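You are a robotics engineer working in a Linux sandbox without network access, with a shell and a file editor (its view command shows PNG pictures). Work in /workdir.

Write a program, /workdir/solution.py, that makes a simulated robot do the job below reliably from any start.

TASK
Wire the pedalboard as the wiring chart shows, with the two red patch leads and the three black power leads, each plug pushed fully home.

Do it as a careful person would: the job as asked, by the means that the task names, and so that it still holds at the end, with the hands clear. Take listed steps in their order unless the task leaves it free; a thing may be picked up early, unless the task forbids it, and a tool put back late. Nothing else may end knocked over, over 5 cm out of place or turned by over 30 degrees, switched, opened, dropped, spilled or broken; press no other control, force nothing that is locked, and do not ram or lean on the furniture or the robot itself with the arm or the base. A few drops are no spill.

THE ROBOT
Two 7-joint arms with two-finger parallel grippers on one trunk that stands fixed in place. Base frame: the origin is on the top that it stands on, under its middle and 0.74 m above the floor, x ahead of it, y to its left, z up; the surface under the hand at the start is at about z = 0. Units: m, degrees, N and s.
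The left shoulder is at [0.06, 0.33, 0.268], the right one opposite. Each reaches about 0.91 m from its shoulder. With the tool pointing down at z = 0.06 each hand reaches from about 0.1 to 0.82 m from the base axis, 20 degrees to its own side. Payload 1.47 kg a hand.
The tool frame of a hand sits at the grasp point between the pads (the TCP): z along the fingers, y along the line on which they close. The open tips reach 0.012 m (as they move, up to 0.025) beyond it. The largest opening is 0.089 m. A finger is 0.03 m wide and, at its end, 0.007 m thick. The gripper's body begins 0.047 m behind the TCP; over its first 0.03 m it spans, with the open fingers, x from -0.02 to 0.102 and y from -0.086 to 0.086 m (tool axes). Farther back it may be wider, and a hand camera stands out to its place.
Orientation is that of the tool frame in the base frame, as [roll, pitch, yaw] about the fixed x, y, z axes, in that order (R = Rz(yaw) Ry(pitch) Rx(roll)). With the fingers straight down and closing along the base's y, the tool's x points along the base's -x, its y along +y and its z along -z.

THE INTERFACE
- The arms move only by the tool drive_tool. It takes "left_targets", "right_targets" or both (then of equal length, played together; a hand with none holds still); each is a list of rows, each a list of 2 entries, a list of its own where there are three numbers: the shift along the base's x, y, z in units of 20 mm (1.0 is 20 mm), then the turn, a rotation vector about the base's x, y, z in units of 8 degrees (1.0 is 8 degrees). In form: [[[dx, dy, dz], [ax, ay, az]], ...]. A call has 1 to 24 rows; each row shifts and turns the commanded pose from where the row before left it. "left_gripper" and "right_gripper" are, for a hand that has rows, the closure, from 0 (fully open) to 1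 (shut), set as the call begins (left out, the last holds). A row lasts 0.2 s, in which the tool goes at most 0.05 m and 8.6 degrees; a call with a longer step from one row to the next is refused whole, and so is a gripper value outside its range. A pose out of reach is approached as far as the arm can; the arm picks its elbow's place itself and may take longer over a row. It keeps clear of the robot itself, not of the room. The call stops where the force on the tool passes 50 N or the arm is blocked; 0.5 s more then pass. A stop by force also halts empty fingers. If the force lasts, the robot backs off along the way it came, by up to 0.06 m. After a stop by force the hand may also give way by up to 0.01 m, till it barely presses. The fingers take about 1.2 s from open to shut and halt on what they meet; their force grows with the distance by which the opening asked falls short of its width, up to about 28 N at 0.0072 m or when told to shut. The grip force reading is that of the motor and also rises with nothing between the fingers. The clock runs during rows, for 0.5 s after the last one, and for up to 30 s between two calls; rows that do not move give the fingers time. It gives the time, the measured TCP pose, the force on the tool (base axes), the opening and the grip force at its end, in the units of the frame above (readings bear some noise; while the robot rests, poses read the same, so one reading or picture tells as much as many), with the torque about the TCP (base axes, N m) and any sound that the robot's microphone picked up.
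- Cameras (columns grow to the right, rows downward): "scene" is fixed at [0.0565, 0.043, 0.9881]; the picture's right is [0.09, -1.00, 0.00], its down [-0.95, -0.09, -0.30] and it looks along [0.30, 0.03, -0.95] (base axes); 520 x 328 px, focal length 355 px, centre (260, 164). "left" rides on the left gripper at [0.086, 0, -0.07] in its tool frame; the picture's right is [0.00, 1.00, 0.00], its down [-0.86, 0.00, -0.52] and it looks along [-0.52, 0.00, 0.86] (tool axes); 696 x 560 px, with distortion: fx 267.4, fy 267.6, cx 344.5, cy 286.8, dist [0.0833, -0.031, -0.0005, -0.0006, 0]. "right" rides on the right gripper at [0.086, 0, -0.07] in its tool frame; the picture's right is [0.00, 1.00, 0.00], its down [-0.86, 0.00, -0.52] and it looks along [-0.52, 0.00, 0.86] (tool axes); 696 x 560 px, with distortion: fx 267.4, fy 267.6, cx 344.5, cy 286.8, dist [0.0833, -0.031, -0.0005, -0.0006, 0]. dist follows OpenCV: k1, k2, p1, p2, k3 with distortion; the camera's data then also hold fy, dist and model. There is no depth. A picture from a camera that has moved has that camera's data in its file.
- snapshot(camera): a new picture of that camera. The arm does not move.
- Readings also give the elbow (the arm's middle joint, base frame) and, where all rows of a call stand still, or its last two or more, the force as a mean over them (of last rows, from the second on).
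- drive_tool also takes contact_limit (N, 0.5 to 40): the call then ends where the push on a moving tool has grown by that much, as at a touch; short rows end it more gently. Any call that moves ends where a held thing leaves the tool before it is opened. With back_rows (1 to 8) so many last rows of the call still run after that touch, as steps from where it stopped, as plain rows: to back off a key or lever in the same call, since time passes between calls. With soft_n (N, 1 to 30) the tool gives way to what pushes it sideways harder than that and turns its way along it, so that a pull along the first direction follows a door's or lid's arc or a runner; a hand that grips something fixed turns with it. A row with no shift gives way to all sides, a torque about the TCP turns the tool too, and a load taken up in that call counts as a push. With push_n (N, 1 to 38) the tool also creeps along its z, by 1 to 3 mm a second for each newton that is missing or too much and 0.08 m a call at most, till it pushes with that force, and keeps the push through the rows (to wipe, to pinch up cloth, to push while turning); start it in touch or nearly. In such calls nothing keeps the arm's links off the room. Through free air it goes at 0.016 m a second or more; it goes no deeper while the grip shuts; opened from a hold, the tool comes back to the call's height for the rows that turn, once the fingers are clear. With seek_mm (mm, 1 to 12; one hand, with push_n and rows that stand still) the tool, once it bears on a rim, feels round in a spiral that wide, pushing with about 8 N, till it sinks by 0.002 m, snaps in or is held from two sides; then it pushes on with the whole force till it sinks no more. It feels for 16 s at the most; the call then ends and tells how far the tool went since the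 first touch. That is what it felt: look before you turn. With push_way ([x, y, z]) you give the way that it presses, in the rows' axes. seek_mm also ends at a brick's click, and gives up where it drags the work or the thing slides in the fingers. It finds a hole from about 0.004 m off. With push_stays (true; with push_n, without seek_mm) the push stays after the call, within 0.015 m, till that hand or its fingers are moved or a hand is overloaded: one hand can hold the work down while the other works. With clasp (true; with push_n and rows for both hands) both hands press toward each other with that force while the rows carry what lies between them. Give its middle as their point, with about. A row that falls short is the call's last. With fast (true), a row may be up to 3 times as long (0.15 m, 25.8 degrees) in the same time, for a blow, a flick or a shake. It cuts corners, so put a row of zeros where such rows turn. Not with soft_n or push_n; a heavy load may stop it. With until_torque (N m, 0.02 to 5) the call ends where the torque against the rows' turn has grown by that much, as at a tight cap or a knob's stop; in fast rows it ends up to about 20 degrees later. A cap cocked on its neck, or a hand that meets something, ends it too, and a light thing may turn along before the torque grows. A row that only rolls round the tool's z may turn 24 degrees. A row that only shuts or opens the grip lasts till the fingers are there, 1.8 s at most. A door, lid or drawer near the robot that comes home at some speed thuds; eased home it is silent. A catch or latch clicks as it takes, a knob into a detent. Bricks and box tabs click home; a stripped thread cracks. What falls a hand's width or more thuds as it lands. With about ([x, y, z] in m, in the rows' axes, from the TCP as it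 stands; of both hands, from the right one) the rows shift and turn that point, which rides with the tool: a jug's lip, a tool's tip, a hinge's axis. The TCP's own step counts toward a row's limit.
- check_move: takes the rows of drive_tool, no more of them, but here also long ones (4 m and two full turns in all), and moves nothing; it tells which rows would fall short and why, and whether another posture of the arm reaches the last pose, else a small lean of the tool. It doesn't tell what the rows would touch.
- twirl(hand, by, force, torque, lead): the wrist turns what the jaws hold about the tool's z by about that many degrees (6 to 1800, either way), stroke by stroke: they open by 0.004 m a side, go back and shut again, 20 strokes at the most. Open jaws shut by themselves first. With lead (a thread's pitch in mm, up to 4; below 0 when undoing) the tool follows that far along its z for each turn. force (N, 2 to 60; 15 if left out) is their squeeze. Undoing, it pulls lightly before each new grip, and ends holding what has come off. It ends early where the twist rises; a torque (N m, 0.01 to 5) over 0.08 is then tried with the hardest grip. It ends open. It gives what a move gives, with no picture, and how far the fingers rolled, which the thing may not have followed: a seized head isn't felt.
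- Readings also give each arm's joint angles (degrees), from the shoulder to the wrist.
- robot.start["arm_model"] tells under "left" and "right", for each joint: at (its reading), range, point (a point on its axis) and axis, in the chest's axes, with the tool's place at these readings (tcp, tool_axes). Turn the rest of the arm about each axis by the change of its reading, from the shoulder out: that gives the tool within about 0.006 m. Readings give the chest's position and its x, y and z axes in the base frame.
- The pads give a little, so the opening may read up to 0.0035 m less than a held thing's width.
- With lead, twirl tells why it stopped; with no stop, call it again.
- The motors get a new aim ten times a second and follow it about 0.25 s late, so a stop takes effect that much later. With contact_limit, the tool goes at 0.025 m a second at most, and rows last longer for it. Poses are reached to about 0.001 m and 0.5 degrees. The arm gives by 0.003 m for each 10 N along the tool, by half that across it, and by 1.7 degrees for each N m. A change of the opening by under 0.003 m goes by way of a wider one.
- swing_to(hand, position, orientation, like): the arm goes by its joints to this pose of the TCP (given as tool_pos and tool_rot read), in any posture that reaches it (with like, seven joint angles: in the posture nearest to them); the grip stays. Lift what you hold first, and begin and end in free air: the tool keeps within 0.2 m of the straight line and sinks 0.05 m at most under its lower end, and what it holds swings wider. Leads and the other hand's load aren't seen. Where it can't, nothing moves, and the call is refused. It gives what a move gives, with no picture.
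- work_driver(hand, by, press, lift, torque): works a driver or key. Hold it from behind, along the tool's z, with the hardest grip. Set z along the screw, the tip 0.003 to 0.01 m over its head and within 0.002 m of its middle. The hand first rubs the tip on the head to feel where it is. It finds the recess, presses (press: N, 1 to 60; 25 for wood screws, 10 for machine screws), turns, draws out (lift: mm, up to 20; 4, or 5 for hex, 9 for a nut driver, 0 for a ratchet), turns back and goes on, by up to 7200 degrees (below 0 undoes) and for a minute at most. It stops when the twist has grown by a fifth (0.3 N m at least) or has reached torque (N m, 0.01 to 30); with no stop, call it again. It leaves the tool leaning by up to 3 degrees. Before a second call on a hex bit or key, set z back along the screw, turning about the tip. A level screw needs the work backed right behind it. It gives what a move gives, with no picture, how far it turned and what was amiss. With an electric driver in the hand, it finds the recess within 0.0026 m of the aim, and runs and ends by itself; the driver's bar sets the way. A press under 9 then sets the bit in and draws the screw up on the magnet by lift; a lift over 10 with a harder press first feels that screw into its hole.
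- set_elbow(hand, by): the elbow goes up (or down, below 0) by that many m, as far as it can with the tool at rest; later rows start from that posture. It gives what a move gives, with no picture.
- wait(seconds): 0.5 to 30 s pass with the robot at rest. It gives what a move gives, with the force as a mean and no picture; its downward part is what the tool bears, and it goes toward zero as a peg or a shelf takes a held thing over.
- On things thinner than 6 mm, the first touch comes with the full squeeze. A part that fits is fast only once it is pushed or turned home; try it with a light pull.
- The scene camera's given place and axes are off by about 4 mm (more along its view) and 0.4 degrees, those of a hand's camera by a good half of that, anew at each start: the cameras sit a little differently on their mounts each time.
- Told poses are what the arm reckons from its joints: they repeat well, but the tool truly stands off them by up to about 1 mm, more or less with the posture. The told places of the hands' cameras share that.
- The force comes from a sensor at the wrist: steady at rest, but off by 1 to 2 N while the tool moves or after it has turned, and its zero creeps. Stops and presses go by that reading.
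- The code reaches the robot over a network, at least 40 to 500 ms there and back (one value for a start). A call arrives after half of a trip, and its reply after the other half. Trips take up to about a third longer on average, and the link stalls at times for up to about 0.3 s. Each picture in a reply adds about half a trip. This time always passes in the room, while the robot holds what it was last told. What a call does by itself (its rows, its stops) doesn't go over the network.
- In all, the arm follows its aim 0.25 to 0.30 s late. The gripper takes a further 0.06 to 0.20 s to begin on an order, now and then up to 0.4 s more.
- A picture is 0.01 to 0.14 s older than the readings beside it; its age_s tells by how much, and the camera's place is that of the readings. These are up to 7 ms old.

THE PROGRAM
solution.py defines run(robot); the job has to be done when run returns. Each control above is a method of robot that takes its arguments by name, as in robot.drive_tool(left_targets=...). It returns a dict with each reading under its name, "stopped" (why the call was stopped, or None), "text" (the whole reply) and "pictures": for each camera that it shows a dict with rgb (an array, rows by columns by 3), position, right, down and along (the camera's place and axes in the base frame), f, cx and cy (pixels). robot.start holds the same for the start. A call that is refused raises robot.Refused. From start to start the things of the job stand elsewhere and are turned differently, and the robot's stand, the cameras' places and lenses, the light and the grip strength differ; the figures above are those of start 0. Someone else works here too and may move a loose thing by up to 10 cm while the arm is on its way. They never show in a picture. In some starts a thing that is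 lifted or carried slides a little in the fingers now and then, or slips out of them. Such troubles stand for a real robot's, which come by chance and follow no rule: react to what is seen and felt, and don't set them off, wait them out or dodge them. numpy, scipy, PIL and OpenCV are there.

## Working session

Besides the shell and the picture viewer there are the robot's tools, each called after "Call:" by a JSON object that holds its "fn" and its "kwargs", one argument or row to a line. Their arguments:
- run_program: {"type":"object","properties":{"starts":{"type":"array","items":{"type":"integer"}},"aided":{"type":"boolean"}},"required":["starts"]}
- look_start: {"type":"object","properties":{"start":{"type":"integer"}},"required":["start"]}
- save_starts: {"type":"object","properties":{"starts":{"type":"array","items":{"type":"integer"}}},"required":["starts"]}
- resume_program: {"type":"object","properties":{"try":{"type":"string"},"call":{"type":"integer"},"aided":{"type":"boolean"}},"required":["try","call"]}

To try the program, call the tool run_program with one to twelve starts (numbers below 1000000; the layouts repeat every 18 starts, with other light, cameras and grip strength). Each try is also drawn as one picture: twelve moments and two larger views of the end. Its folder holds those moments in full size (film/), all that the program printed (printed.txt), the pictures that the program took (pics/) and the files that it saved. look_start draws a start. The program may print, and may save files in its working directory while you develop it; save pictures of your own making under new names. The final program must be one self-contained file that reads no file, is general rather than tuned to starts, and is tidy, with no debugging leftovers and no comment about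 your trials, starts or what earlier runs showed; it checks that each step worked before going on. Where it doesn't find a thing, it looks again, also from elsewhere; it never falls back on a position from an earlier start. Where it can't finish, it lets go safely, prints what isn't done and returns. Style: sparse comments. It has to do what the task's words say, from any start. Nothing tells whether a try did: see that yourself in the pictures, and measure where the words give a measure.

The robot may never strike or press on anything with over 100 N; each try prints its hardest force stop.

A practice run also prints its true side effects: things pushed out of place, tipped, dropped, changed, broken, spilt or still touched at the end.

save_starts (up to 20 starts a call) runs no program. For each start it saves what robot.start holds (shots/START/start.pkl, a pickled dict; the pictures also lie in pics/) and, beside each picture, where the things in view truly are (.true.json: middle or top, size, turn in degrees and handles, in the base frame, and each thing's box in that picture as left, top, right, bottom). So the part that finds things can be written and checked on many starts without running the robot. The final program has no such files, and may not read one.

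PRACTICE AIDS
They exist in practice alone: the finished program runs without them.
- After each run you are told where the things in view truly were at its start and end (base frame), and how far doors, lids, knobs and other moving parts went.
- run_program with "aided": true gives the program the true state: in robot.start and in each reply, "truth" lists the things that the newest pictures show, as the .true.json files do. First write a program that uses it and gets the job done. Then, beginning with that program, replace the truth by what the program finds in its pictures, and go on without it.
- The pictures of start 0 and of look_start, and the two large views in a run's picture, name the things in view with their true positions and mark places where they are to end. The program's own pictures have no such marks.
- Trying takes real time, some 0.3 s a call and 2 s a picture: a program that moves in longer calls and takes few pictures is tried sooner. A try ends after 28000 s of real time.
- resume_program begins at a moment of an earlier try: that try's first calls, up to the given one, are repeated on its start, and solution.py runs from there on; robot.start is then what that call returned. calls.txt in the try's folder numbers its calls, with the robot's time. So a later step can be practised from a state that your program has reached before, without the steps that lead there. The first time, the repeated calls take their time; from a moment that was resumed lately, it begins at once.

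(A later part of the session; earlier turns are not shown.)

```bash
cd /workdir && cat src/60_job.py
```

```text
class Setback(Exception):
    """A step didn't work; the job goes on from a new look."""


class OutOfReach(Setback):
    pass


class Job:
    LOOK_GAP = 0.022
    PARK = {hand: Pose(np.array([0.23, side * 0.31, 0.52]), side * 0.5) for hand, side in SIDES.items()}

    def __init__(self, robot):
        self.arms = Arms(robot)
        self.hand = "left"
        self.board = None
        self.links = []
        self.seated = {}
        self.leads = []
        self.views = []
        self.held = None
        self.entries = []
        self.attempts = []
        self.barred = []
        self.unset = list(HANDS)
        self.snags = 0
        self.clearings = 0

    # Moving

    def move(self, *waypoints, **options):
        if not self.arms.move(self.hand, *waypoints, **options):
            raise Setback(f"the {self.hand} hand didn't get there: {self.arms.reading['stopped']}")

    def carry(self, *waypoints, rest=0):
        """Moves a held lead, stopping if it catches. After each catch a little more pull is allowed."""
        if not self.arms.move(self.hand, *waypoints, step=0.02, rest=rest, loaded=True, contact_limit=min(6 + 2 * self.snags, 14)):
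            self.snags += 1
            raise Setback(f"the lead caught or slipped: {self.arms.reading['stopped']}")

    def swing(self, pose, joints):
        here = self.arms.aim[self.hand]
        if here.place[2] < SWING_Z - 0.02:
            self.arms.move(self.hand, at_height(here, SWING_Z), gap=self.LOOK_GAP)
        return self.arms.swing(self.hand, pose, joints)

    def park(self):
        goal = self.PARK[self.hand]
        if np.linalg.norm(self.arms.aim[self.hand].place - goal.place) > 0.02:
            if not self.swing(goal, self.arms.chains[self.hand].posture([goal], None)[0]):
                self.arms.move(self.hand, Pose(goal.place, self.arms.aim[self.hand].yaw))

    def use(self, hand):
        if hand != self.hand:
            self.park()
            self.hand = hand

    def options(self, ways, hands):
        """Each (hand, joint angles, way) with which one of these ways can be followed, the easiest first."""
        found = []
        for hand, (rank, way) in itertools.product(hands, enumerate(ways)):
            joints, cost = self.arms.chains[hand].posture(way, self.board)
            if cost < OUT_OF_REACH:
                found.append((cost + 0.3 * abs(way[-1].yaw - way[0].yaw) + 0.3 * (hand != self.hand) + 0.1 * rank, hand, joints, way))
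        if len(ways[0]) > 1: note("options", [(round(c, 2), h, np.degrees(j).round().astype(int).tolist(), round(np.degrees(w[-1].yaw - w[0].yaw))) for c, h, j, w in found])
        return [option[1:] for option in sorted(found, key=lambda option: option[0])]

    def choose_hand(self, ways, hands=HANDS):
        options = self.options(ways, hands)
        if not options:
            raise OutOfReach("a lead is out of reach")
        self.use(options[0][0])

    def begin(self, ways, hands=HANDS):
        """Swings a hand to the start of one of these ways, in a posture from which it can follow the rest."""
        for hand, joints, way in self.options(ways, hands):
            self.use(hand)
            if self.swing(way[0], joints) and (len(way) == 1 or self.arms.can_follow(hand, way)):
                return
        raise OutOfReach("a place is out of reach")

    def look_from(self, place, yaw, pitch, hands=HANDS, turns=(0, 0.25, -0.25)):
        self.begin([[Pose.putting(CAMERA_AT, np.array(place), yaw + turn, np.radians(pitch))] for turn in turns], hands)
        return self.arms.look(self.hand)

    # Looking

    def look_down(self, place, yaw):
        return self.look_from(place * [1, 1, 0] + 0.23 * UP, yaw, 0, [self.hand], (0, 0.8, -0.8, 1.6, -1.6, 2.4, -2.4))

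    def find_board(self):
        views = []
        for place, pitch in (([0.30, 0, 0.46], -8), ([0.26, 0.12, 0.46], -14), ([0.26, -0.15, 0.46], -14), ([0.36, 0, 0.5], 0)):
            views.append(self.look_from(place, 0.0, pitch))
            board, match = fit_board(views, rough_board(views))
            if match > 0.64:
                self.board = board
                return
        raise Setback("the pedalboard wasn't found")

    def read_links(self):
        for place, pitch in (([-0.04, 0, 0.335], 46), ([-0.08, 0, 0.30], 48), ([0.0, 0, 0.36], 38), ([-0.05, 0.06, 0.34], 46),
                             ([-0.05, -0.06, 0.34], 46), ([-0.13, 0, 0.34], 46)):
            self.links = read_chart(self.look_from(self.board.world(place), self.board.yaw, pitch)) or []
            if self.links:
                return
        raise Setback("the wiring chart couldn't be read")

    def set_camera(self):
        """The fingers' outline tells how the camera sits across its view, the length of the row of jacks how it sits along it."""
        hand, shift = self.hand, self.arms.camera_shift[self.hand]
        views = [self.look_from(self.board.world(place), self.board.yaw, -20, [hand])
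                 for place in ([-0.22, 0.04, 0.24], [-0.2, -0.04, 0.23], [-0.175, 0.0, 0.22])]
        fits = np.mean([view.finger_fit(self.arms.gap(hand)) for view in views], axis=0)
        note("fingers", hand, np.round(SHIFTS[np.argmax(fits, axis=1), :2] * 1000, 1).tolist(), fits.max(axis=1).round(2))
        if fits.max(axis=1).min() > 0.15:
            shift[:] = SHIFTS[np.argmax(fits, axis=1)].mean(axis=0)
        for place in ([-0.17, 0, 0.23], [-0.2, 0.02, 0.25]):
            view = self.look_from(self.board.world(place), self.board.yaw, 15, [hand])
            board, jacks, depth = fit_jacks(view, fit_board([view], self.board)[0], self.empty_jacks(), 0.012, 0.004)
            if len(jacks) >= 7:
                self.board, shift[2] = board, depth
                note("camera", self.hand, np.round(self.arms.camera_shift[self.hand] * 1000, 1), jacks)
                return

    def prepare(self):
        """Does what is left to do of reading the chart and setting the cameras."""
        if not self.links:
            self.find_board()
            self.read_links()
        for hand in sorted(self.unset, key=lambda hand: hand != self.hand):
            self.use(hand)
            self.set_camera()
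            self.unset.remove(hand)

    def empty_jacks(self):
        return [jack for jack in range(12) if jack not in self.seated]

    def open_links(self):
        return [(kind, a, b) for kind, a, b in self.links if a not in self.seated or b not in self.seated]

    def overview(self):
        """A view of the board and the table before it, with the board fitted to it."""
        for _ in range(3):
            view = self.look_from(self.board.world([-0.055, 0, 0.34]), self.board.yaw, -25)
            board, match = fit_board([view], self.board)
            if match < 0.64 or board.apart(self.board) > 0.012:
                self.find_board()
                continue
            self.board = board
            return view
        raise Setback("the pedalboard isn't where it was")

    def find_leads(self):
        """The leads that aren't wired yet, from as many views as it takes to see both ends of each."""
        loose = {kind: [] for kind in KINDS}
        for extra in ([], [(-0.11, 0.17), (-0.11, -0.17)]):
            self.views += [self.look_from(self.board.world([*place, 0.32]), self.board.yaw, -25) for place in extra]
            leads = []
            for kind in KINDS:
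                links = [jacks for of, *jacks in self.open_links() if of is kind]
                if not links:
                    continue
                for view in self.views[-len(extra):]:
                    loose[kind] += [plug for plug in find_plugs(view, self.board, kind, self.board.world([-0.14, 0, 0]), (0.28, 0.46), 0.35)
                                    if not self.is_seated(view, plug)]
                plugs = [self.plug_in(jack) for jacks in links for jack in jacks if jack in self.seated]
                for plug in sorted(loose[kind], key=lambda plug: -plug.score):
                    if len(plugs) < 2 * len(links) + 2 and not any(overlap(plug, other) for other in plugs if other.jack is None):
                        plugs.append(plug)
                earlier = [lead for lead in self.leads if lead.kind is kind]
                leads += pair_up(Tracer(self.views, self.board, kind), plugs, len(links), earlier)
            if len(leads) == len(self.open_links()) and all(end is not None for lead in leads for end in lead.ends):
                break
        self.leads = leads
        for lead in leads: note("lead", lead.kind.name, round(lead.cost, 1), *[None if e is None else (e.jack, np.round(self.board.local(e.middle)[:2] * 1000).tolist(), round(np.degrees(e.yaw - self.board.yaw)), round(e.score, 2)) for e in lead.ends])

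    def plug_in(self, jack):
        return Plug(self.seated[jack], self.board.jack(jack), self.board.yaw, 1.0, jack)

    def is_seated(self, view, plug):
        """Whether what looks like a plug on the table is one in a jack."""
        raised = view.on_plane(plug.middle, JACK_Z)
        return any(np.linalg.norm(raised - self.plug_in(jack).at(-0.02)) < 0.014 for jack in self.seated)

    def nearest_view(self, place):
        return min(self.views, key=lambda view: np.linalg.norm(view.place - place) + (not view.sees(place)))

    # Planning

    def grip_for(self, plug, view=None):
        return plug_grip(view or self.nearest_view(plug.middle), self.board, self.seated, plug, self.entries)

    def hindrance(self, plug):
        if plug is None or times_near(plug.middle, self.attempts, 0.015) >= 3:
            return AGAINST_BOARD
        return 0.0 if plug.jack is not None else self.grip_for(plug).risk

    def is_hindered(self, plug):
        return self.hindrance(plug) >= AGAINST_BOARD

    def under_board(self, lead):
        """Which points of a loose lead's cable lie under the board. Once a lead has caught, its very edge counts too."""
        x, y, _ = self.board.local(lead.path).T
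        margin = 0.008 if self.snags else -0.003
        on_table = all(end is not None and end.jack is None for end in lead.ends)
        return (x > PLATE_FRONT - margin) & (abs(y) < PLATE_HALF + margin) & on_table

    def next_plug(self, leads):
        """The lead to go on with, with the end to take in front, and that end's jack."""
        for lead in leads:
            taken = lead.seated_at()
            if taken is not None:
                mate = next(a + b - taken for _, a, b in self.links if taken in (a, b))
                return lead if lead.ends[0].jack is None else lead.reversed(), mate
        untouched = [(kind, a, b) for kind, a, b in self.links if a not in self.seated and b not in self.seated]
        loops = [loop_path(*link) for link in self.links if link not in untouched]
        hindrances = [np.mean([min(self.hindrance(end), 1.5) for end in lead.ends]) for lead in leads]
        note("hindrances", np.round(hindrances, 2).tolist())
        return plan_order(self.board, leads, untouched, loops, hindrances, self.barred)

    def home_pose(self, kind, jack, back):
        """The pose in which a plug, held as it was picked up, is fully home."""
        return Pose(self.board.jack(jack) - back * heading(self.board.yaw) + (GRIP_Z - kind.radius) * UP, self.board.yaw)

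    def sight_pose(self, jack, side):
        return Pose(self.board.world([-0.02, JACK_ALONG[jack] + 0.03 * side, 0.13]), self.board.yaw, np.radians(10))

    def way_up(self, pose, tilt):
        """Up and out in front of the board. Rising backward with the pin down sheds a cable that lies on it."""
        back = -0.012 * heading(pose.yaw)
        lifted = at_height(pose, TRAVEL_Z).shifted(2 * back).turned(pitch=-tilt)
        clear = lifted.shifted(-max(self.board.local(lifted.place)[0] + 0.05, 0) * heading(self.board.yaw))
        return [pose.shifted(0.04 * UP + back), lifted, clear]

    def way_in(self, kind, jack, back):
        """From the sight of a jack down to where the pin stands just before it."""
        ready = self.home_pose(kind, jack, back + kind.pin + 0.006)
        above = ready.shifted(-0.006 * heading(ready.yaw))
        return [at_height(above, TRAVEL_Z), above.shifted(0.02 * UP), ready]

    def way_free(self, pose):
        """Low over the table, away from the board and outward, with the plug turned to trail its cable."""
        yaw = self.board.yaw + np.sign(self.board.local(pose.place)[1]) * 2.7
        return [pose.shifted(0.008 * UP + distance * heading(yaw)).turned(share * wrap(yaw - pose.yaw))
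                for distance, share in ((0, 0), (0.045, 1), (0.12, 1))]

    def ways_on(self, grip, onward, pinned):
        """The whole ways down to a plug, up with it and onward, for each sense in which the hand may turn."""
        ways = []
        for turn in (0, 2 * np.pi, -2 * np.pi):
            way = grip.turned(turn).way_down()
            if abs(way[0].yaw - onward[0].yaw) < 3.7:
                way += self.way_free(way[-1]) if pinned else []
                ways.append(way + self.way_up(way[-1], grip.tilt) + onward)
        return ways

    # Handling

    def come_down(self, grip):
        """Sets the fingers down, slides them into place and shuts them. Returns the pose they shut in."""
        first, *others = grip.turned(np.pi * round((self.arms.aim[self.hand].yaw - grip.poses[0].yaw) / np.pi)).poses
        self.entries.append(first.place)
        self.move(first.shifted(0.02 * UP), gap=grip.opening, step=0.03)
        for goal, limit, slack in ((first.shifted(0.003 * UP), {"contact_limit": 4}, 0.0035), (first, {}, 0.0015)):
            self.arms.move(self.hand, goal, step=0.005, **limit)
            if self.arms.pose(self.hand).place[2] > goal.place[2] + slack:
                raise Setback("a finger came down on something")
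        if others:
            self.move(*others, step=0.005, contact_limit=8)
        self.arms.grip(self.hand, 0.0)
        return self.arms.pose(self.hand)

    def look_closely(self, plug):
        """The grip on a plug, as it looks from straight above."""
        view = self.look_down(plug.middle, plug.yaw)
        near = [p for p in find_plugs(view, self.board, plug.kind, plug.middle, (0.03, 0.03)) + [refine_plug(view, plug)]
                if np.linalg.norm(p.middle - plug.middle) < 0.012 and abs(wrap(p.yaw - plug.yaw)) < 0.3 and p.score > 0.3]
        if not near:
            raise Setback("the plug has moved")
        seen = max(near, key=lambda p: p.score)
        grip = self.grip_for(seen, view)
        if grip.risk >= AGAINST_BOARD:
            raise Setback("the plug lies against the board")
        note("hover", np.round((seen.middle - plug.middle) * 1000, 1), round(np.degrees(wrap(seen.yaw - plug.yaw)), 1), round(seen.score, 2), "back", grip.back, "open", grip.opening, "entry", round(1000 * (grip.poses[0].place - grip.poses[-1].place) @ heading(seen.yaw)), "roll", round(np.degrees(grip.poses[0].roll)), "risk", round(grip.risk, 2), "tilt", grip.tilt)
        return grip

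    def pick_up(self, lead, onward, pinned=False):
        """Lifts a lead's first plug with a hand that can also take it onward. Returns the grip."""
        plug = lead.ends[0]
        hands = [hand for hand, side in SIDES.items() if not pinned or side * self.board.local(plug.middle)[1] >= 0]
        self.choose_hand(self.ways_on(self.grip_for(plug), onward, pinned), hands)
        self.attempts.append(plug.middle)
        grip = self.look_closely(plug)
        self.begin(self.ways_on(grip, onward, pinned), hands)
        pose = self.come_down(grip)
        self.check_hold(plug.kind)
        self.held = lead, pose
        if pinned:
            pose = self.work_free(pose)
        self.carry(*self.way_up(pose, grip.tilt))
        self.check_hold(plug.kind)
        return grip

    def work_free(self, pose):
        """The other hand braces the board while this one pulls a cable out from under it. Returns where it ends."""
        puller, board, way = self.hand, self.board, self.way_free(pose)
        along = board.local(pose.place)[1] - 0.2 * SIDES[puller]
        brace = Pose(board.world([-0.021, along, 0.075]), board.yaw)
        self.hand = next(hand for hand in HANDS if hand != puller)
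        try:
            self.begin([[at_height(brace, SWING_Z), brace]], [self.hand])
            self.move(brace, gap=0.012, contact_limit=5)
            self.arms.move(self.hand, brace, rest=8, push_n=12, push_way=heading(board.yaw).tolist(), push_stays=True, loaded=True)
            freed = self.arms.move(puller, *way, step=0.005, loaded=True, contact_limit=30)
            self.arms.move(self.hand, brace.shifted(-0.01 * heading(board.yaw)), step=0.01)
        finally:
            self.use(puller)
        if not freed:
            raise Setback("the cable is still caught under the board")
        return way[-1]

    def holds(self, kind):
        return abs(self.arms.gap(self.hand) - 2 * kind.radius) < 0.0018

    def check_hold(self, kind):
        if not self.holds(kind):
            raise Setback("the plug isn't held")

    def sight_jack(self, jack, side):
        """Goes to above the jack, a little to one side, and fits the board there."""
        for offset in (side, -side):
            self.carry(self.sight_pose(jack, offset))
            board, jacks, _ = fit_jacks(self.arms.look(self.hand), self.board, self.empty_jacks())
            note("jacks", jack, jacks, np.round(self.board.local(board.jack(jack)) * 1000 - np.array([0, JACK_ALONG[jack], JACK_Z]) * 1000, 1), round(np.degrees(board.yaw - self.board.yaw), 2))
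            if len(jacks) >= 3 or ((jack in jacks or len(jacks) == 2) and board.apart(self.board) < 0.005):
                self.board = board
                return
        raise Setback(f"the jack {JACK_NAMES[jack]} wasn't seen")

    def depth(self, home):
        return (self.arms.pose(self.hand).place - home.place) @ heading(home.yaw)

    def push_home(self, kind, home, zero):
        """Pushes in short steps, giving way sideways, until the plug stands firm. Returns whether it snapped in on the way."""
        arms, hand, way = self.arms, self.hand, heading(home.yaw)
        arms.heard("snap")
        snapped = False
        for _ in range(36):
            load = arms.force(hand) - zero
            push, depth = -load @ way, self.depth(home)
            sideways = load + push * way
            snapped |= arms.heard("snap")
            note("push", np.round((arms.pose(hand).place - home.place) @ self.board.axes().T * 1000, 1), np.round(load @ self.board.axes().T, 1))
            if push > (14.5 if snapped else 13 if depth < -0.6 * kind.pin else 19) or depth > 0.011:
                break
            advance = 0.003 if snapped else 0.002 if push > 3 or abs(depth + kind.pin) < 0.004 or depth > -0.005 else 0.004
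            give = sideways * 0.00018 * (np.linalg.norm(sideways) > 1.5)
            arms.move(hand, arms.aim[hand].shifted(advance * way + give), loaded=True)
        arms.move(hand, arms.aim[hand].shifted(sideways * 0.00015 - max(push, 0) * 0.00042 * way), loaded=True)
        return snapped

    def insert(self, kind, jack, back):
        """Brings the held plug before its jack and pushes it home; after a miss the hand feels for the hole."""
        arms, hand = self.arms, self.hand
        home, way = self.home_pose(kind, jack, back), heading(self.board.yaw)
        *approach, ready = self.way_in(kind, jack, back)
        self.carry(*approach, ready, rest=1)
        for feel in (False, True):
            self.check_hold(kind)
            zero = arms.force(hand)
            if feel:
                arms.move(hand, ready.shifted(0.004 * way), loaded=True)
                arms.move(hand, arms.aim[hand], push_n=8, seek_mm=5, push_way=way.tolist(), loaded=True)
            if self.push_home(kind, home, zero):
                return
            if self.depth(home) > -0.6 * kind.pin:
                # The pin is in, so the plug has slid or is cocked in the fingers: take it anew.
                arms.grip(hand, 2 * kind.radius + 0.006)
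                arms.move(hand, arms.aim[hand].shifted(-0.005 * way), loaded=True)
                arms.grip(hand, 0.0)
                if self.holds(kind) and self.push_home(kind, home, zero):
                    return
            self.move(ready.shifted(-0.004 * way), ready, step=0.005, rest=1, loaded=True)
        raise Setback(f"the plug didn't go into {JACK_NAMES[jack]}")

    def let_go(self, opening):
        self.arms.grip(self.hand, opening)
        self.held = None
        self.arms.move(self.hand, self.arms.aim[self.hand].shifted(0.03 * UP), step=0.015)

    def plug(self, lead, jack):
        kind = lead.kind
        side = 1 if self.board.local(lead.ends[1].middle)[1] > JACK_ALONG[jack] else -1
        grip = self.pick_up(lead, [self.sight_pose(jack, side), *self.way_in(kind, jack, 0.024), self.home_pose(kind, jack, 0.01)])
        self.sight_jack(jack, side)
        self.check_hold(kind)
        self.insert(kind, jack, grip.back)
        self.seated[jack] = kind
        self.snags = self.clearings = 0
        self.let_go(2 * kind.radius + 0.01)

    def lay_out(self, lead):
        """Lifts a whole lead by its first plug, which draws the other into the open, and lays it out straight."""
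        goal = free_side(self.views[0], self.board, 1 if np.sin(lead.ends[0].yaw - self.board.yaw) > 0 else -1)
        onward = [Pose(self.board.world([-0.2, 0, lead.kind.cable + 0.02]), goal.yaw), goal.shifted(0.03 * UP)]
        note("lay out", np.round(self.board.local(lead.ends[0].middle)[:2] * 1000), "to", np.round(self.board.local(goal.place)[:2] * 1000), self.under_board(lead).sum())
        self.pick_up(lead, onward, self.under_board(lead).any())
        self.carry(*onward)
        self.arms.move(self.hand, goal.shifted(0.001 * UP), step=0.005, contact_limit=4)
        self.let_go(2 * lead.kind.radius + 0.01)

    def draw_out(self, lead):
        """Takes a lead by its cable and lays its first end down in a clear place."""
        view = self.nearest_view(lead.path[20])
        for grip in cable_grips(view, self.board, self.seated, lead, self.entries):
            start = grip.poses[0]
            goal = free_place(view, self.board, lead, start, grip.back + lead.kind.relief + lead.kind.body / 2)
            lift = (0.03 + 0.2 * grip.back) * UP
            way = [start.shifted(lift), goal.shifted(lift), goal.shifted(0.006 * UP)]
            ways = [[pose.turned(turn) for pose in grip.way_down() + way] for turn in (0, np.pi)]
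            try:
                self.choose_hand(ways)
                grip = centred(self.look_down(start.place, start.yaw), lead.kind, grip)
                if grip is not None:
                    self.begin(ways)
                    break
            except OutOfReach:
                pass
            self.entries.append(start.place)
        else:
            raise Setback("a cable offers no grip")
        note("draw out", np.round(self.board.local(grip.poses[0].place) * 1000), round(np.degrees(grip.poses[0].yaw - self.board.yaw)), "centred", round(1000 * np.linalg.norm(grip.poses[0].place - start.place)), "back", round(grip.back, 3), "risk", round(grip.risk, 2), "to", np.round(self.board.local(goal.place) * 1000), round(np.degrees(goal.yaw - self.board.yaw)))
        turn = self.come_down(grip).yaw - start.yaw
        if self.arms.gap(self.hand) < 0.001:
            raise Setback("the cable isn't held")
        self.arms.move(self.hand, *(pose.turned(turn) for pose in way), step=0.005, contact_limit=6, loaded=True)
        self.let_go(0.02)
        self.arms.move(self.hand, self.arms.aim[self.hand].shifted(0.06 * UP), gap=0.06, step=0.005, contact_limit=5)

    def clear(self, lead):
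        """Gets a lead whose end is hidden, hemmed in or pinned out into the open: by its better plug, or else by its cable."""
        self.clearings += 1
        better, worse = sorted((lead, lead.reversed()), key=lambda way: (self.is_hindered(way.ends[0]), np.argmax(self.under_board(way))))
        if lead.seated_at() is None and not self.is_hindered(better.ends[0]) and self.clearings % 3:
            try:
                return self.lay_out(better)
            except OutOfReach:
                pass
        self.draw_out(worse)

    def recover(self):
        """Lays a held plug down in a clear place, or lets go where the hand is, and lifts the hand clear."""
        here = self.arms.aim[self.hand]
        if self.held is not None and self.arms.gap(self.hand) > 0.006:
            lead, start = self.held
            goal = free_place(self.nearest_view(start.place), self.board, lead, start, 0.005)
            for limit in (6, 12):
                height = np.clip(self.arms.aim[self.hand].place[2], 0.08, 0.2)
                way = [at_height(self.arms.aim[self.hand], height), at_height(goal, height), goal.shifted(0.02 * UP)]
                if self.arms.move(self.hand, *way, step=0.02, contact_limit=limit, loaded=True):
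                    self.arms.move(self.hand, goal.shifted(0.001 * UP), step=0.005, contact_limit=4)
                    break
        if self.held is not None or here.place[2] < SWING_Z - 0.02:
            self.let_go(max(self.arms.gap(self.hand) + 0.006, 0.016))

    def reseat(self, jack, out):
        """Grips the plug in a jack and pushes it home. If the fingers find none, the jack counts as empty."""
        kind, side = self.seated[jack], -np.sign(JACK_ALONG[jack])
        self.begin([[at_height(self.sight_pose(jack, side), SWING_Z), self.home_pose(kind, jack, 0.021)]])
        self.sight_jack(jack, side)
        home = self.home_pose(kind, jack, 0.021)
        start = home.shifted(-out * heading(home.yaw))
        self.move(at_height(start, TRAVEL_Z), start.shifted(0.025 * UP), gap=2 * kind.radius + 0.01)
        self.move(start, step=0.004, contact_limit=5)
        self.arms.grip(self.hand, 0.0)
        if self.arms.gap(self.hand) < 0.006:
            del self.seated[jack]
        else:
            self.push_home(kind, home, self.arms.force(self.hand))
        self.let_go(2 * kind.radius + 0.01)

    def loose_plugs(self):
        """Looks down on the row from close by. Returns the jacks whose plugs don't seem home, with how far they stand out."""
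        loose = {}
        for side in (1, -1):
            view = self.look_from(self.board.world([-0.03, side * 0.1, 0.25]), self.board.yaw, -25, [self.hand])
            outs = {jack: standing_out(view, self.board, jack, kind) for jack, kind in self.seated.items() if side * JACK_ALONG[jack] > -0.06}
            found = [out for out in outs.values() if out is not None]
            usual = np.median(found) if len(found) >= 3 else 0.001
            note("stands", outs)
            for jack, out in outs.items():
                if side * JACK_ALONG[jack] > 0 and (out is None or out > usual + 0.0035):
                    loose[jack] = 0.003 if out is None else out - usual
        return loose

    def step(self):
        """Puts one plug in. A lead that can't be taken as it lies is cleared first, unless that has failed too often."""
        self.find_leads()
        if not self.leads:
            raise Setback("no lead was found")
        stuck = [lead for lead in self.leads if any(map(self.is_hindered, lead.ends)) or self.under_board(lead).any()]
        ready = [lead for lead in self.leads if lead not in stuck]
        if stuck and (not ready or (self.clearings < 4 and all(lead.seated_at() is None for lead in ready))):
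            lead = stuck[self.clearings // 3 % len(stuck)]
            note("MOVE", lead.kind.name, None, [None if e is None else np.round(self.board.local(e.middle)[:2] * 1000).tolist() for e in lead.ends])
            return self.clear(lead)
        while True:
            lead, jack = self.next_plug(ready)
            note("MOVE", lead.kind.name, jack, np.round(self.board.local(lead.ends[0].middle)[:2] * 1000))
            if is_barred(lead.ends[0], jack, self.barred):
                return self.draw_out(lead)
            try:
                return self.plug(lead, jack)
            except OutOfReach:
                self.barred.append((lead.ends[0].middle, jack))

    def wire(self):
        for hand in HANDS:
            self.arms.grip(hand, self.LOOK_GAP)
        self.use("right")
        pushed = set()
        for _ in range(45):
            try:
                self.prepare()
                self.views = [self.overview()]
                if self.arms.heard("pop"):
                    pushed.clear()
                elif self.open_links():
                    self.step()
                    continue
                loose = {jack: out for jack, out in self.loose_plugs().items() if jack not in pushed}
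                if not loose and not self.open_links():
                    return
                for jack, out in loose.items():
                    self.reseat(jack, out)
                    pushed.add(jack)
            except Setback as setback:
                print("Trying again:", setback)
                note("SETBACK", setback)
                self.recover()


def run(robot):
    job = Job(robot)
    try:
        job.wire()
    except robot.Refused as refusal:
        print("Stopped:", refusal)
        job.recover()
    job.park()
    if not job.links:
        print("Not done: the wiring chart wasn't read, so no lead is wired")
    for kind, a, b in job.open_links():
        print(f"Not done: the {kind.name} lead from {JACK_NAMES[a]} to {JACK_NAMES[b]}")
```

```bash
cd /workdir && cat src/30_chart.py src/40_leads.py src/45_trace.py
```

```text
CHART_SIZE = (840, 560)


def flatten_chart(view):
    """The chart's sheet seen square on, or None."""
    matrix = np.array([[view.focal[0], 0, view.centre[0]], [0, view.focal[1], view.centre[1]], [0, 0, 1]])
    rgb = cv2.undistort(view.rgb, matrix, view.dist) + 1
    smooth = cv2.GaussianBlur(rgb, (0, 0), 1.0)
    paper = np.percentile(smooth[:380, :, 2], 92)
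    colour = np.median(smooth[:380][smooth[:380, :, 2] >= paper], axis=0)
    bright = (smooth[..., 2] > 0.55 * colour[2]) & (smooth[..., 2] / smooth[..., 0] > 0.85 * colour[2] / colour[0])
    bright[440:] = False
    bright = cv2.morphologyEx(bright.astype(np.uint8), cv2.MORPH_OPEN, np.ones((2, 2), np.uint8))
    outlines, _ = cv2.findContours(bright, cv2.RETR_EXTERNAL, cv2.CHAIN_APPROX_NONE)
    if not outlines:
        return None
    outline = max(outlines, key=cv2.contourArea)[:, 0].astype(np.float32)
    if cv2.contourArea(outline) < 20000:
        return None
    corners = np.array([outline[np.argmax(outline @ way)] for way in ((1, 1), (-1, 1), (-1, -1), (1, -1))])
    sides = []
    for a, b in zip(corners, np.roll(corners, -1, axis=0)):
        way = (b - a) / np.linalg.norm(b - a)
        share = (outline - a) @ way / np.linalg.norm(b - a)
        near = (abs((outline - a) @ [-way[1], way[0]]) < 10) & (abs(share - 0.5) < 0.44)
        if near.sum() < 30:
            return None
        dx, dy, x, y = cv2.fitLine(outline[near], cv2.DIST_L1, 0, 0.01, 0.01).ravel()
        sides.append(np.cross([x, y, 1], [x + dx, y + dy, 1]))
    meets = np.array([np.cross(sides[k - 1], sides[k]) for k in range(4)])
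    width, height = CHART_SIZE
    warp = cv2.getPerspectiveTransform((meets[:, :2] / meets[:, 2:]).astype(np.float32),
                                       np.float32([(0, 0), (width, 0), (width, height), (0, height)]))
    return cv2.warpPerspective(rgb, warp, CHART_SIZE, flags=cv2.INTER_CUBIC)


def read_chart(view):
    """The chart's links as (kind, jack, jack), or None if it can't be read in this view."""
    sheet = flatten_chart(view)
    if sheet is None:
        return None
    paper = cv2.blur(cv2.dilate(cv2.GaussianBlur(sheet, (0, 0), 2), np.ones((31, 31))), (31, 31))
    shade = sheet / np.maximum(paper, 1)
    ink = shade[..., 1] < 0.62
    top, bottom = 272, 500
    drops = []
    for jack in range(12):
        column = round(119 + 202.3 * (jack // 3) + 60.5 * (jack % 3 - 1))
        strip = ink[top:bottom, column - 7:column + 8].any(axis=1)
        length = int(np.argmin(np.r_[strip, False]))
        if length > 12:
            patch = np.s_[top:top + length, column - 7:column + 8]
            red, green, _ = np.median(shade[patch][ink[patch]], axis=0)
            drops.append((jack, column, top + length - 4, PATCH if red > 1.5 * green else POWER))
    links = []
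    for (a, left, level, kind), (b, right, other_level, other_kind) in itertools.combinations(drops, 2):
        if kind is other_kind and abs(level - other_level) < 9:
            if ink[level - 8:level + 8, left:right].any(axis=0).mean() > 0.6:
                links.append((kind, a, b))
    used = [jack for _, *jacks in links for jack in jacks]
    fitting = all((kind is POWER) == (jack % 3 == 1 or jack // 3 == 2) for kind, *jacks in links for jack in jacks)
    complete = sorted(kind.name for kind, _, _ in links) == ["black"] * 3 + ["red"] * 2
    return links if complete and fitting and len(set(used)) == len(drops) == 10 else None


@dataclass
class Plug:
    """front is the middle of the body's front face; the pin points along yaw."""
    kind: Kind
    front: np.ndarray
    yaw: float
    score: float = 0.0
    jack: int = None

    def at(self, ahead):
        return self.front + heading(self.yaw) * ahead

    @property
    def middle(self):
        return self.at(-self.kind.body / 2)

    @property
    def tail(self):
        return self.at(-self.kind.body - self.kind.relief)


def plug_scores(view, kind, fronts, yaws):
    """How much the picture looks like a level plug at each of these places."""
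    axis = np.stack([np.cos(yaws), np.sin(yaws), 0 * yaws], -1)
    sight = fronts - view.place
    across = np.cross(axis, sight)
    across /= np.linalg.norm(across, axis=-1, keepdims=True)
    slant = abs((sight * axis).sum(-1)) / np.linalg.norm(np.cross(axis, sight), axis=-1)
    r, length, pin = kind.radius, kind.body, kind.pin
    bulge = slant[:, None, None] * r

    def look(aheads, sides, outward=0):
        ahead = np.array(aheads)[None, :, None] + outward * bulge
        points = fronts[:, None, None] + ahead[..., None] * axis[:, None, None]
        points = points + np.array(sides)[None, None, :, None] * across[:, None, None]
        uv = view.project(points)
        values = sample(view.layers, uv)
        hidden = sample(view.free, uv) < 0.5
        values[hidden] = 0.4
        return values[..., kind.layer], values[..., 1 - kind.layer], values[..., 2]

    stations = np.linspace(-length + 0.0015, -0.0015, 8)
    own, other, _ = look(stations, [-r + 0.0014, 0, r - 0.0014])
    filled = np.minimum(own + 0.6 * other, 1)
    body = 0.5 * filled.mean(axis=1).min(axis=1) + 0.25 * filled.min(axis=2).mean(axis=1) + 0.25 * own.mean(axis=(1, 2))
    flanks = look(stations, [-r - 0.0018, r + 0.0018])[0].mean(axis=1)
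    shoulders = look([0.002, 0.004], [-r + 0.0004, r - 0.0004], 0.5)[0].mean(axis=1)
    neck = look([-length - 0.003, -length - 0.006, -length - 0.009], [-r - 0.0003, r + 0.0003], -0.5)[0].mean(axis=1)
    own, other, _ = look(-length - np.array([0.002, 0.005, 0.008, 0.012, 0.016, 0.02, 0.024]), [-0.0015, 0, 0.0015])
    tail = np.minimum(own + 0.6 * other, 1).max(axis=2).mean(axis=1)
    own, _, anything = look(np.linspace(0.003, pin - 0.003, 4), [0])
    metal = (anything - own * (kind is PATCH)).mean(axis=(1, 2))
    beyond = look(np.array([0.014, 0.018, 0.022]), [-r * 0.7, 0, r * 0.7])[0].max(axis=2).mean(axis=1)
    clutter = sum(weight * (0.7 * pair.min(axis=1) + 0.3 * pair.max(axis=1))
                  for weight, pair in ((0.6, flanks), (0.35, shoulders), (0.25, neck)))
    return body * (0.45 + 0.4 * tail + 0.15 * metal) - clutter - 0.3 * beyond


def refine_plug(view, plug):
    """Climbs to the best fit nearby."""
    steps = np.array(list(itertools.product((0, -1, 1), repeat=3)), float)
    middle, yaw, half = plug.middle, plug.yaw, plug.kind.body / 2
    for size in (0.002, 0.002, 0.001, 0.001, 0.0005, 0.0005, 0.00025):
        yaws = yaw + steps[:, 2] * size * 35
        middles = middle + size * (steps[:, :1] * heading(yaw) + 0.6 * steps[:, 1:2] * beside(yaw))
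        scores = plug_scores(view, plug.kind, middles + half * np.stack([np.cos(yaws), np.sin(yaws), 0 * yaws], -1), yaws)
        best = np.argmax(scores)
        middle, yaw = middles[best], yaws[best]
    return Plug(plug.kind, middle + half * heading(yaw), wrap(yaw), float(scores[best]))


def behind_board(view, board, points):
    """True where the line of sight to a point passes through a box, or the point lies under the board."""
    local, eye = board.local(points), board.local(view.place)
    hidden = (abs(local[..., 1]) < PLATE_HALF - 0.003) & (local[..., 0] > PLATE_FRONT + 0.002) & (local[..., 0] < PLATE_BACK)
    for height in (BOX_FOOT, 0.042, BOX_TOP):
        share = (height - local[..., 2]) / (eye[2] - local[..., 2])
        x, y = (local[..., k] + share * (eye[k] - local[..., k]) for k in (0, 1))
        hidden |= (share > 0) & (abs(y) < 0.222) & (x > -0.001) & (x < BOX_DEPTH + 0.002)
    return hidden


def find_plugs(view, board, kind, centre, half_size, floor=0.25):
    """The plugs that lie on the table in a rectangle, in the board's axes about a centre, the best first."""
    step = 0.0015
    grid = np.meshgrid(*(np.arange(-half, half, step) for half in half_size), indexing="ij")
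    points = np.array([*centre[:2], kind.radius]) + np.stack([*grid, 0 * grid[0]], -1) @ board.axes()
    colour = view.at(view.layers, points)[..., kind.layer] * view.sees(points) * ~behind_board(view, board, points)
    colour *= np.hypot(points[..., 0], points[..., 1]) > TRUNK_FOOT
    thick = cv2.GaussianBlur(colour, (0, 0), 0.55 * kind.radius / step)
    wide = cv2.GaussianBlur(colour, (0, 0), 2.5 * kind.radius / step)
    thick[(thick < 0.6) | (wide > 0.72)] = 0
    seeds = []
    while len(seeds) < 150 and thick.max() > 0:
        row, column = np.unravel_index(np.argmax(thick), thick.shape)
        seeds.append(points[row, column])
        cv2.circle(thick, (int(column), int(row)), 3, 0, -1)
    if not seeds:
        return []
    turns = np.linspace(-np.pi, np.pi, 36, endpoint=False)
    yaws = np.tile(turns, len(seeds))
    fronts = np.repeat(seeds, len(turns), axis=0) + kind.body / 2 * np.stack([np.cos(yaws), np.sin(yaws), 0 * yaws], -1)
    scores = plug_scores(view, kind, fronts, yaws)
    tried, found = [], []
    for k in np.argsort(-scores)[:300]:
        rough = Plug(kind, fronts[k], yaws[k])
        if scores[k] < floor - 0.3 or len(tried) >= 30:
            break
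        if all(np.linalg.norm(rough.middle - p.middle) > 0.012 or abs(wrap(rough.yaw - p.yaw)) > 0.4 for p in tried):
            tried.append(rough)
            found.append(refine_plug(view, rough))
    plugs = []
    for plug in sorted(found, key=lambda p: -p.score):
        if plug.score > floor and not any(overlap(plug, other) for other in plugs):
            plugs.append(plug)
    return plugs


def overlap(a, b):
    """Whether two fits claim the same body."""
    spots = np.linspace(0.15, 0.85, 8)
    first, second = (np.array([p.at(-p.kind.body * s) for s in spots]) for p in (a, b))
    return (np.linalg.norm(first[:, None] - second, axis=-1).min(axis=1) < 0.0065).mean() > 0.3


def standing_out(view, board, jack, kind):
    """How far a plug's body stands off this jack, or None if there is no plug in it."""
    aheads = -np.arange(0.0, 0.08, 0.001)
    sides = np.array([-1, 0, 1]) * (kind.radius - 0.0016)
    best = (0.3, None)
    for drift in np.linspace(-0.003, 0.003, 7):
        points = board.jack(jack) + aheads[:, None, None] * heading(board.yaw) + (sides[:, None] + drift) * beside(board.yaw)
        layers = view.at(view.layers, points)
        body = np.minimum(layers[..., kind.layer] + 0.5 * layers[..., 1 - kind.layer], 1).min(axis=1)
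        for out in range(-3, round(kind.pin * 1000) + 3):
            end = out + round(kind.body * 1000)
            best = max(best, (body[end - 16:end].mean() - 0.7 * body[end:end + 7].mean(), out / 1000), key=lambda b: b[0])
    return best[1]


TRACE_STEP = 0.004


@dataclass(eq=False)
class Lead:
    """path runs from the first end's tail to the second's; an end that wasn't found is None."""
    kind: Kind
    ends: list
    path: np.ndarray
    cost: float

    def reversed(self):
        return Lead(self.kind, self.ends[::-1], self.path[::-1], self.cost)

    def seated_at(self):
        return next((end.jack for end in self.ends if end is not None and end.jack is not None), None)

    def shift_from(self, other):
        """From 0 to 2: how many of its ends lie elsewhere than another lead's."""
        def apart(a, b):
            return 0.5 if a is None or b is None else min(np.linalg.norm(a.middle - b.middle) / 0.04, 1)
        return min(sum(map(apart, self.ends, ends)) for ends in (other.ends, other.ends[::-1]))


class Tracer:
    """Follows the cables of one colour over the table."""
    CELL = 0.001

    def __init__(self, views, board, kind):
        self.views, self.board, self.kind = views, board, kind
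        self.corner = np.array([-0.42, -0.5])
        grid = np.meshgrid(np.arange(0, 0.62, self.CELL), np.arange(0, 1.0, self.CELL))
        points = board.world(np.stack([grid[0] + self.corner[0], grid[1] + self.corner[1], 0 * grid[0] + kind.cable_radius], -1))
        self.cost = np.full(points.shape[:2], 0.5, np.float32)
        for view in reversed(views):
            layers = view.at(view.layers, points)
            own = cv2.GaussianBlur(layers[..., kind.layer], (0, 0), 0.9)
            broad = cv2.morphologyEx(own, cv2.MORPH_OPEN, cv2.getStructuringElement(cv2.MORPH_ELLIPSE, (17, 17)))
            cover = cv2.dilate(layers[..., 1 - kind.layer], np.ones((3, 3)))
            seen = view.sees(points) & ~behind_board(view, board, points)
            crests = own[seen & (own - broad > 0.25) & (own > 0.93 * cv2.dilate(own, np.ones((3, 3))))]
            strong = np.clip(np.percentile(crests, 40), 0.5, 0.85) if len(crests) else 0.85
            cost = np.minimum(1 - np.minimum((own - 0.6 * broad) / strong, 1), 1 - 0.6 * cover)
            self.cost[seen] = cost[seen]

    def _start(self, plug):
        view = self.views[0]
        tail, back = self.board.local(view.on_plane([plug.tail, plug.tail - 0.01 * heading(plug.yaw)], self.kind.cable_radius))[:, :2]
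        return tail, np.arctan2(*(back - tail)[::-1])

    def _grow(self, plug):
        """Beam search for smooth paths along the colour; one (places, headings, costs, parents) for each step."""
        place, way = self._start(plug)
        sideways, turned = (grid.ravel() for grid in np.meshgrid(np.linspace(-0.003, 0.003, 7), np.linspace(-0.3, 0.3, 5)))
        places = place + sideways[:, None] * beside(way)[:2]
        steps = [(places, way + turned, (sideways / 0.003) ** 2 * 0.3 + turned ** 2 * 4, None)]
        turns = np.array([-0.55, -0.36, -0.22, -0.12, -0.05, 0, 0.05, 0.12, 0.22, 0.36, 0.55])
        astray = np.zeros(len(places))
        for _ in range(round(1.12 * self.kind.cable / TRACE_STEP)):
            places, ways, costs, _ = steps[-1]
            parents = np.repeat(np.arange(len(ways)), len(turns))
            turn = np.tile(turns, len(ways))
            ways = ways[parents] + turn
            ahead = TRACE_STEP * np.stack([np.cos(ways), np.sin(ways)], -1)
            places = places[parents] + ahead
            miss = sample(self.cost, (np.stack([places, places - ahead / 2]) - self.corner) / self.CELL, 0.7).mean(axis=0)
            costs = costs[parents] + miss + np.minimum(9 * turn ** 2, 2.4 * abs(turn))
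            astray = 0.75 * astray[parents] + miss
            order = np.argsort(costs + 3 * astray)
            cells = np.c_[places / 0.0016, wrap(ways) / 0.1][order].round() @ [1e6, 1e3, 1]
            keep = order[np.sort(np.unique(cells, return_index=True)[1])[:900]]
            steps.append((places[keep], ways[keep], costs[keep], parents[keep]))
            astray = astray[keep]
        return steps

    def _path(self, steps, count, index):
        path = []
        for places, _, _, parents in steps[count::-1]:
            path.append([*places[index], self.kind.cable_radius])
            index = index if parents is None else parents[index]
        return self.board.world(path[::-1])

    def leads_from(self, plug, others):
        """The best lead from a plug to each of the others, and last the best one with an open end."""
        steps = self._grow(plug)
        full = self.kind.cable / TRACE_STEP
        leads = []
        for other in others:
            place, way = self._start(other)
            best = (np.inf, 0, 0)
            for count in range(round(0.75 * full), len(steps)):
                places, ways, costs, _ = steps[count]
                total = costs + 1.5 * np.linalg.norm(places - place, axis=1) / TRACE_STEP + 3 * abs(wrap(ways - way - np.pi))
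                best = min(best, (total.min() + ((count / full - 1) / 0.04) ** 2, count, int(np.argmin(total))))
            leads.append(Lead(self.kind, [plug, other], self._path(steps, *best[1:]), best[0]))
        costs = steps[round(full)][2]
        return leads + [Lead(self.kind, [plug, None], self._path(steps, round(full), np.argmin(costs)), costs.min())]


def pair_up(tracer, plugs, count, earlier):
    """The likeliest leads, as many as count, between these plugs. Plugs that sit in jacks are all used."""
    singles, pairs = [], {}
    for a, plug in enumerate(plugs):
        others = [b for b in range(len(plugs)) if b != a]
        *joined, single = tracer.leads_from(plug, [plugs[b] for b in others])
        singles.append(single)
        for b, lead in zip(others, joined):
            key = (min(a, b), max(a, b))
            if key not in pairs or lead.cost < pairs[key].cost:
                pairs[key] = lead

    def price(lead):
        doubt = sum(45 if plug is None else 60 * (1 - plug.score) for plug in lead.ends)
        return lead.cost + doubt + 8 * min((lead.shift_from(old) for old in earlier), default=0)

    def finds_mate(k):
        return any(k in key and lead.cost < singles[k].cost + 10 for key, lead in pairs.items())

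    single_prices = [price(lead) + 50 * finds_mate(k) for k, lead in enumerate(singles)]
    pair_prices = {key: price(lead) for key, lead in pairs.items()}

    def best(left, wanted):
        if not left or not wanted:
            return 150 * wanted + 1000 * sum(plugs[k].jack is not None for k in left), []
        a, rest = left[0], left[1:]
        cost, leads = best(rest, wanted)
        choices = [(cost + 1000 * (plugs[a].jack is not None), leads)]
        cost, leads = best(rest, wanted - 1)
        choices.append((cost + single_prices[a], [singles[a]] + leads))
        for b in rest:
            if plugs[a].jack is None or plugs[b].jack is None:
                cost, leads = best([k for k in rest if k != b], wanted - 1)
                choices.append((cost + pair_prices[a, b], [pairs[a, b]] + leads))
        return min(choices, key=lambda choice: choice[0])

    return best(list(range(len(plugs))), count)[1]
```

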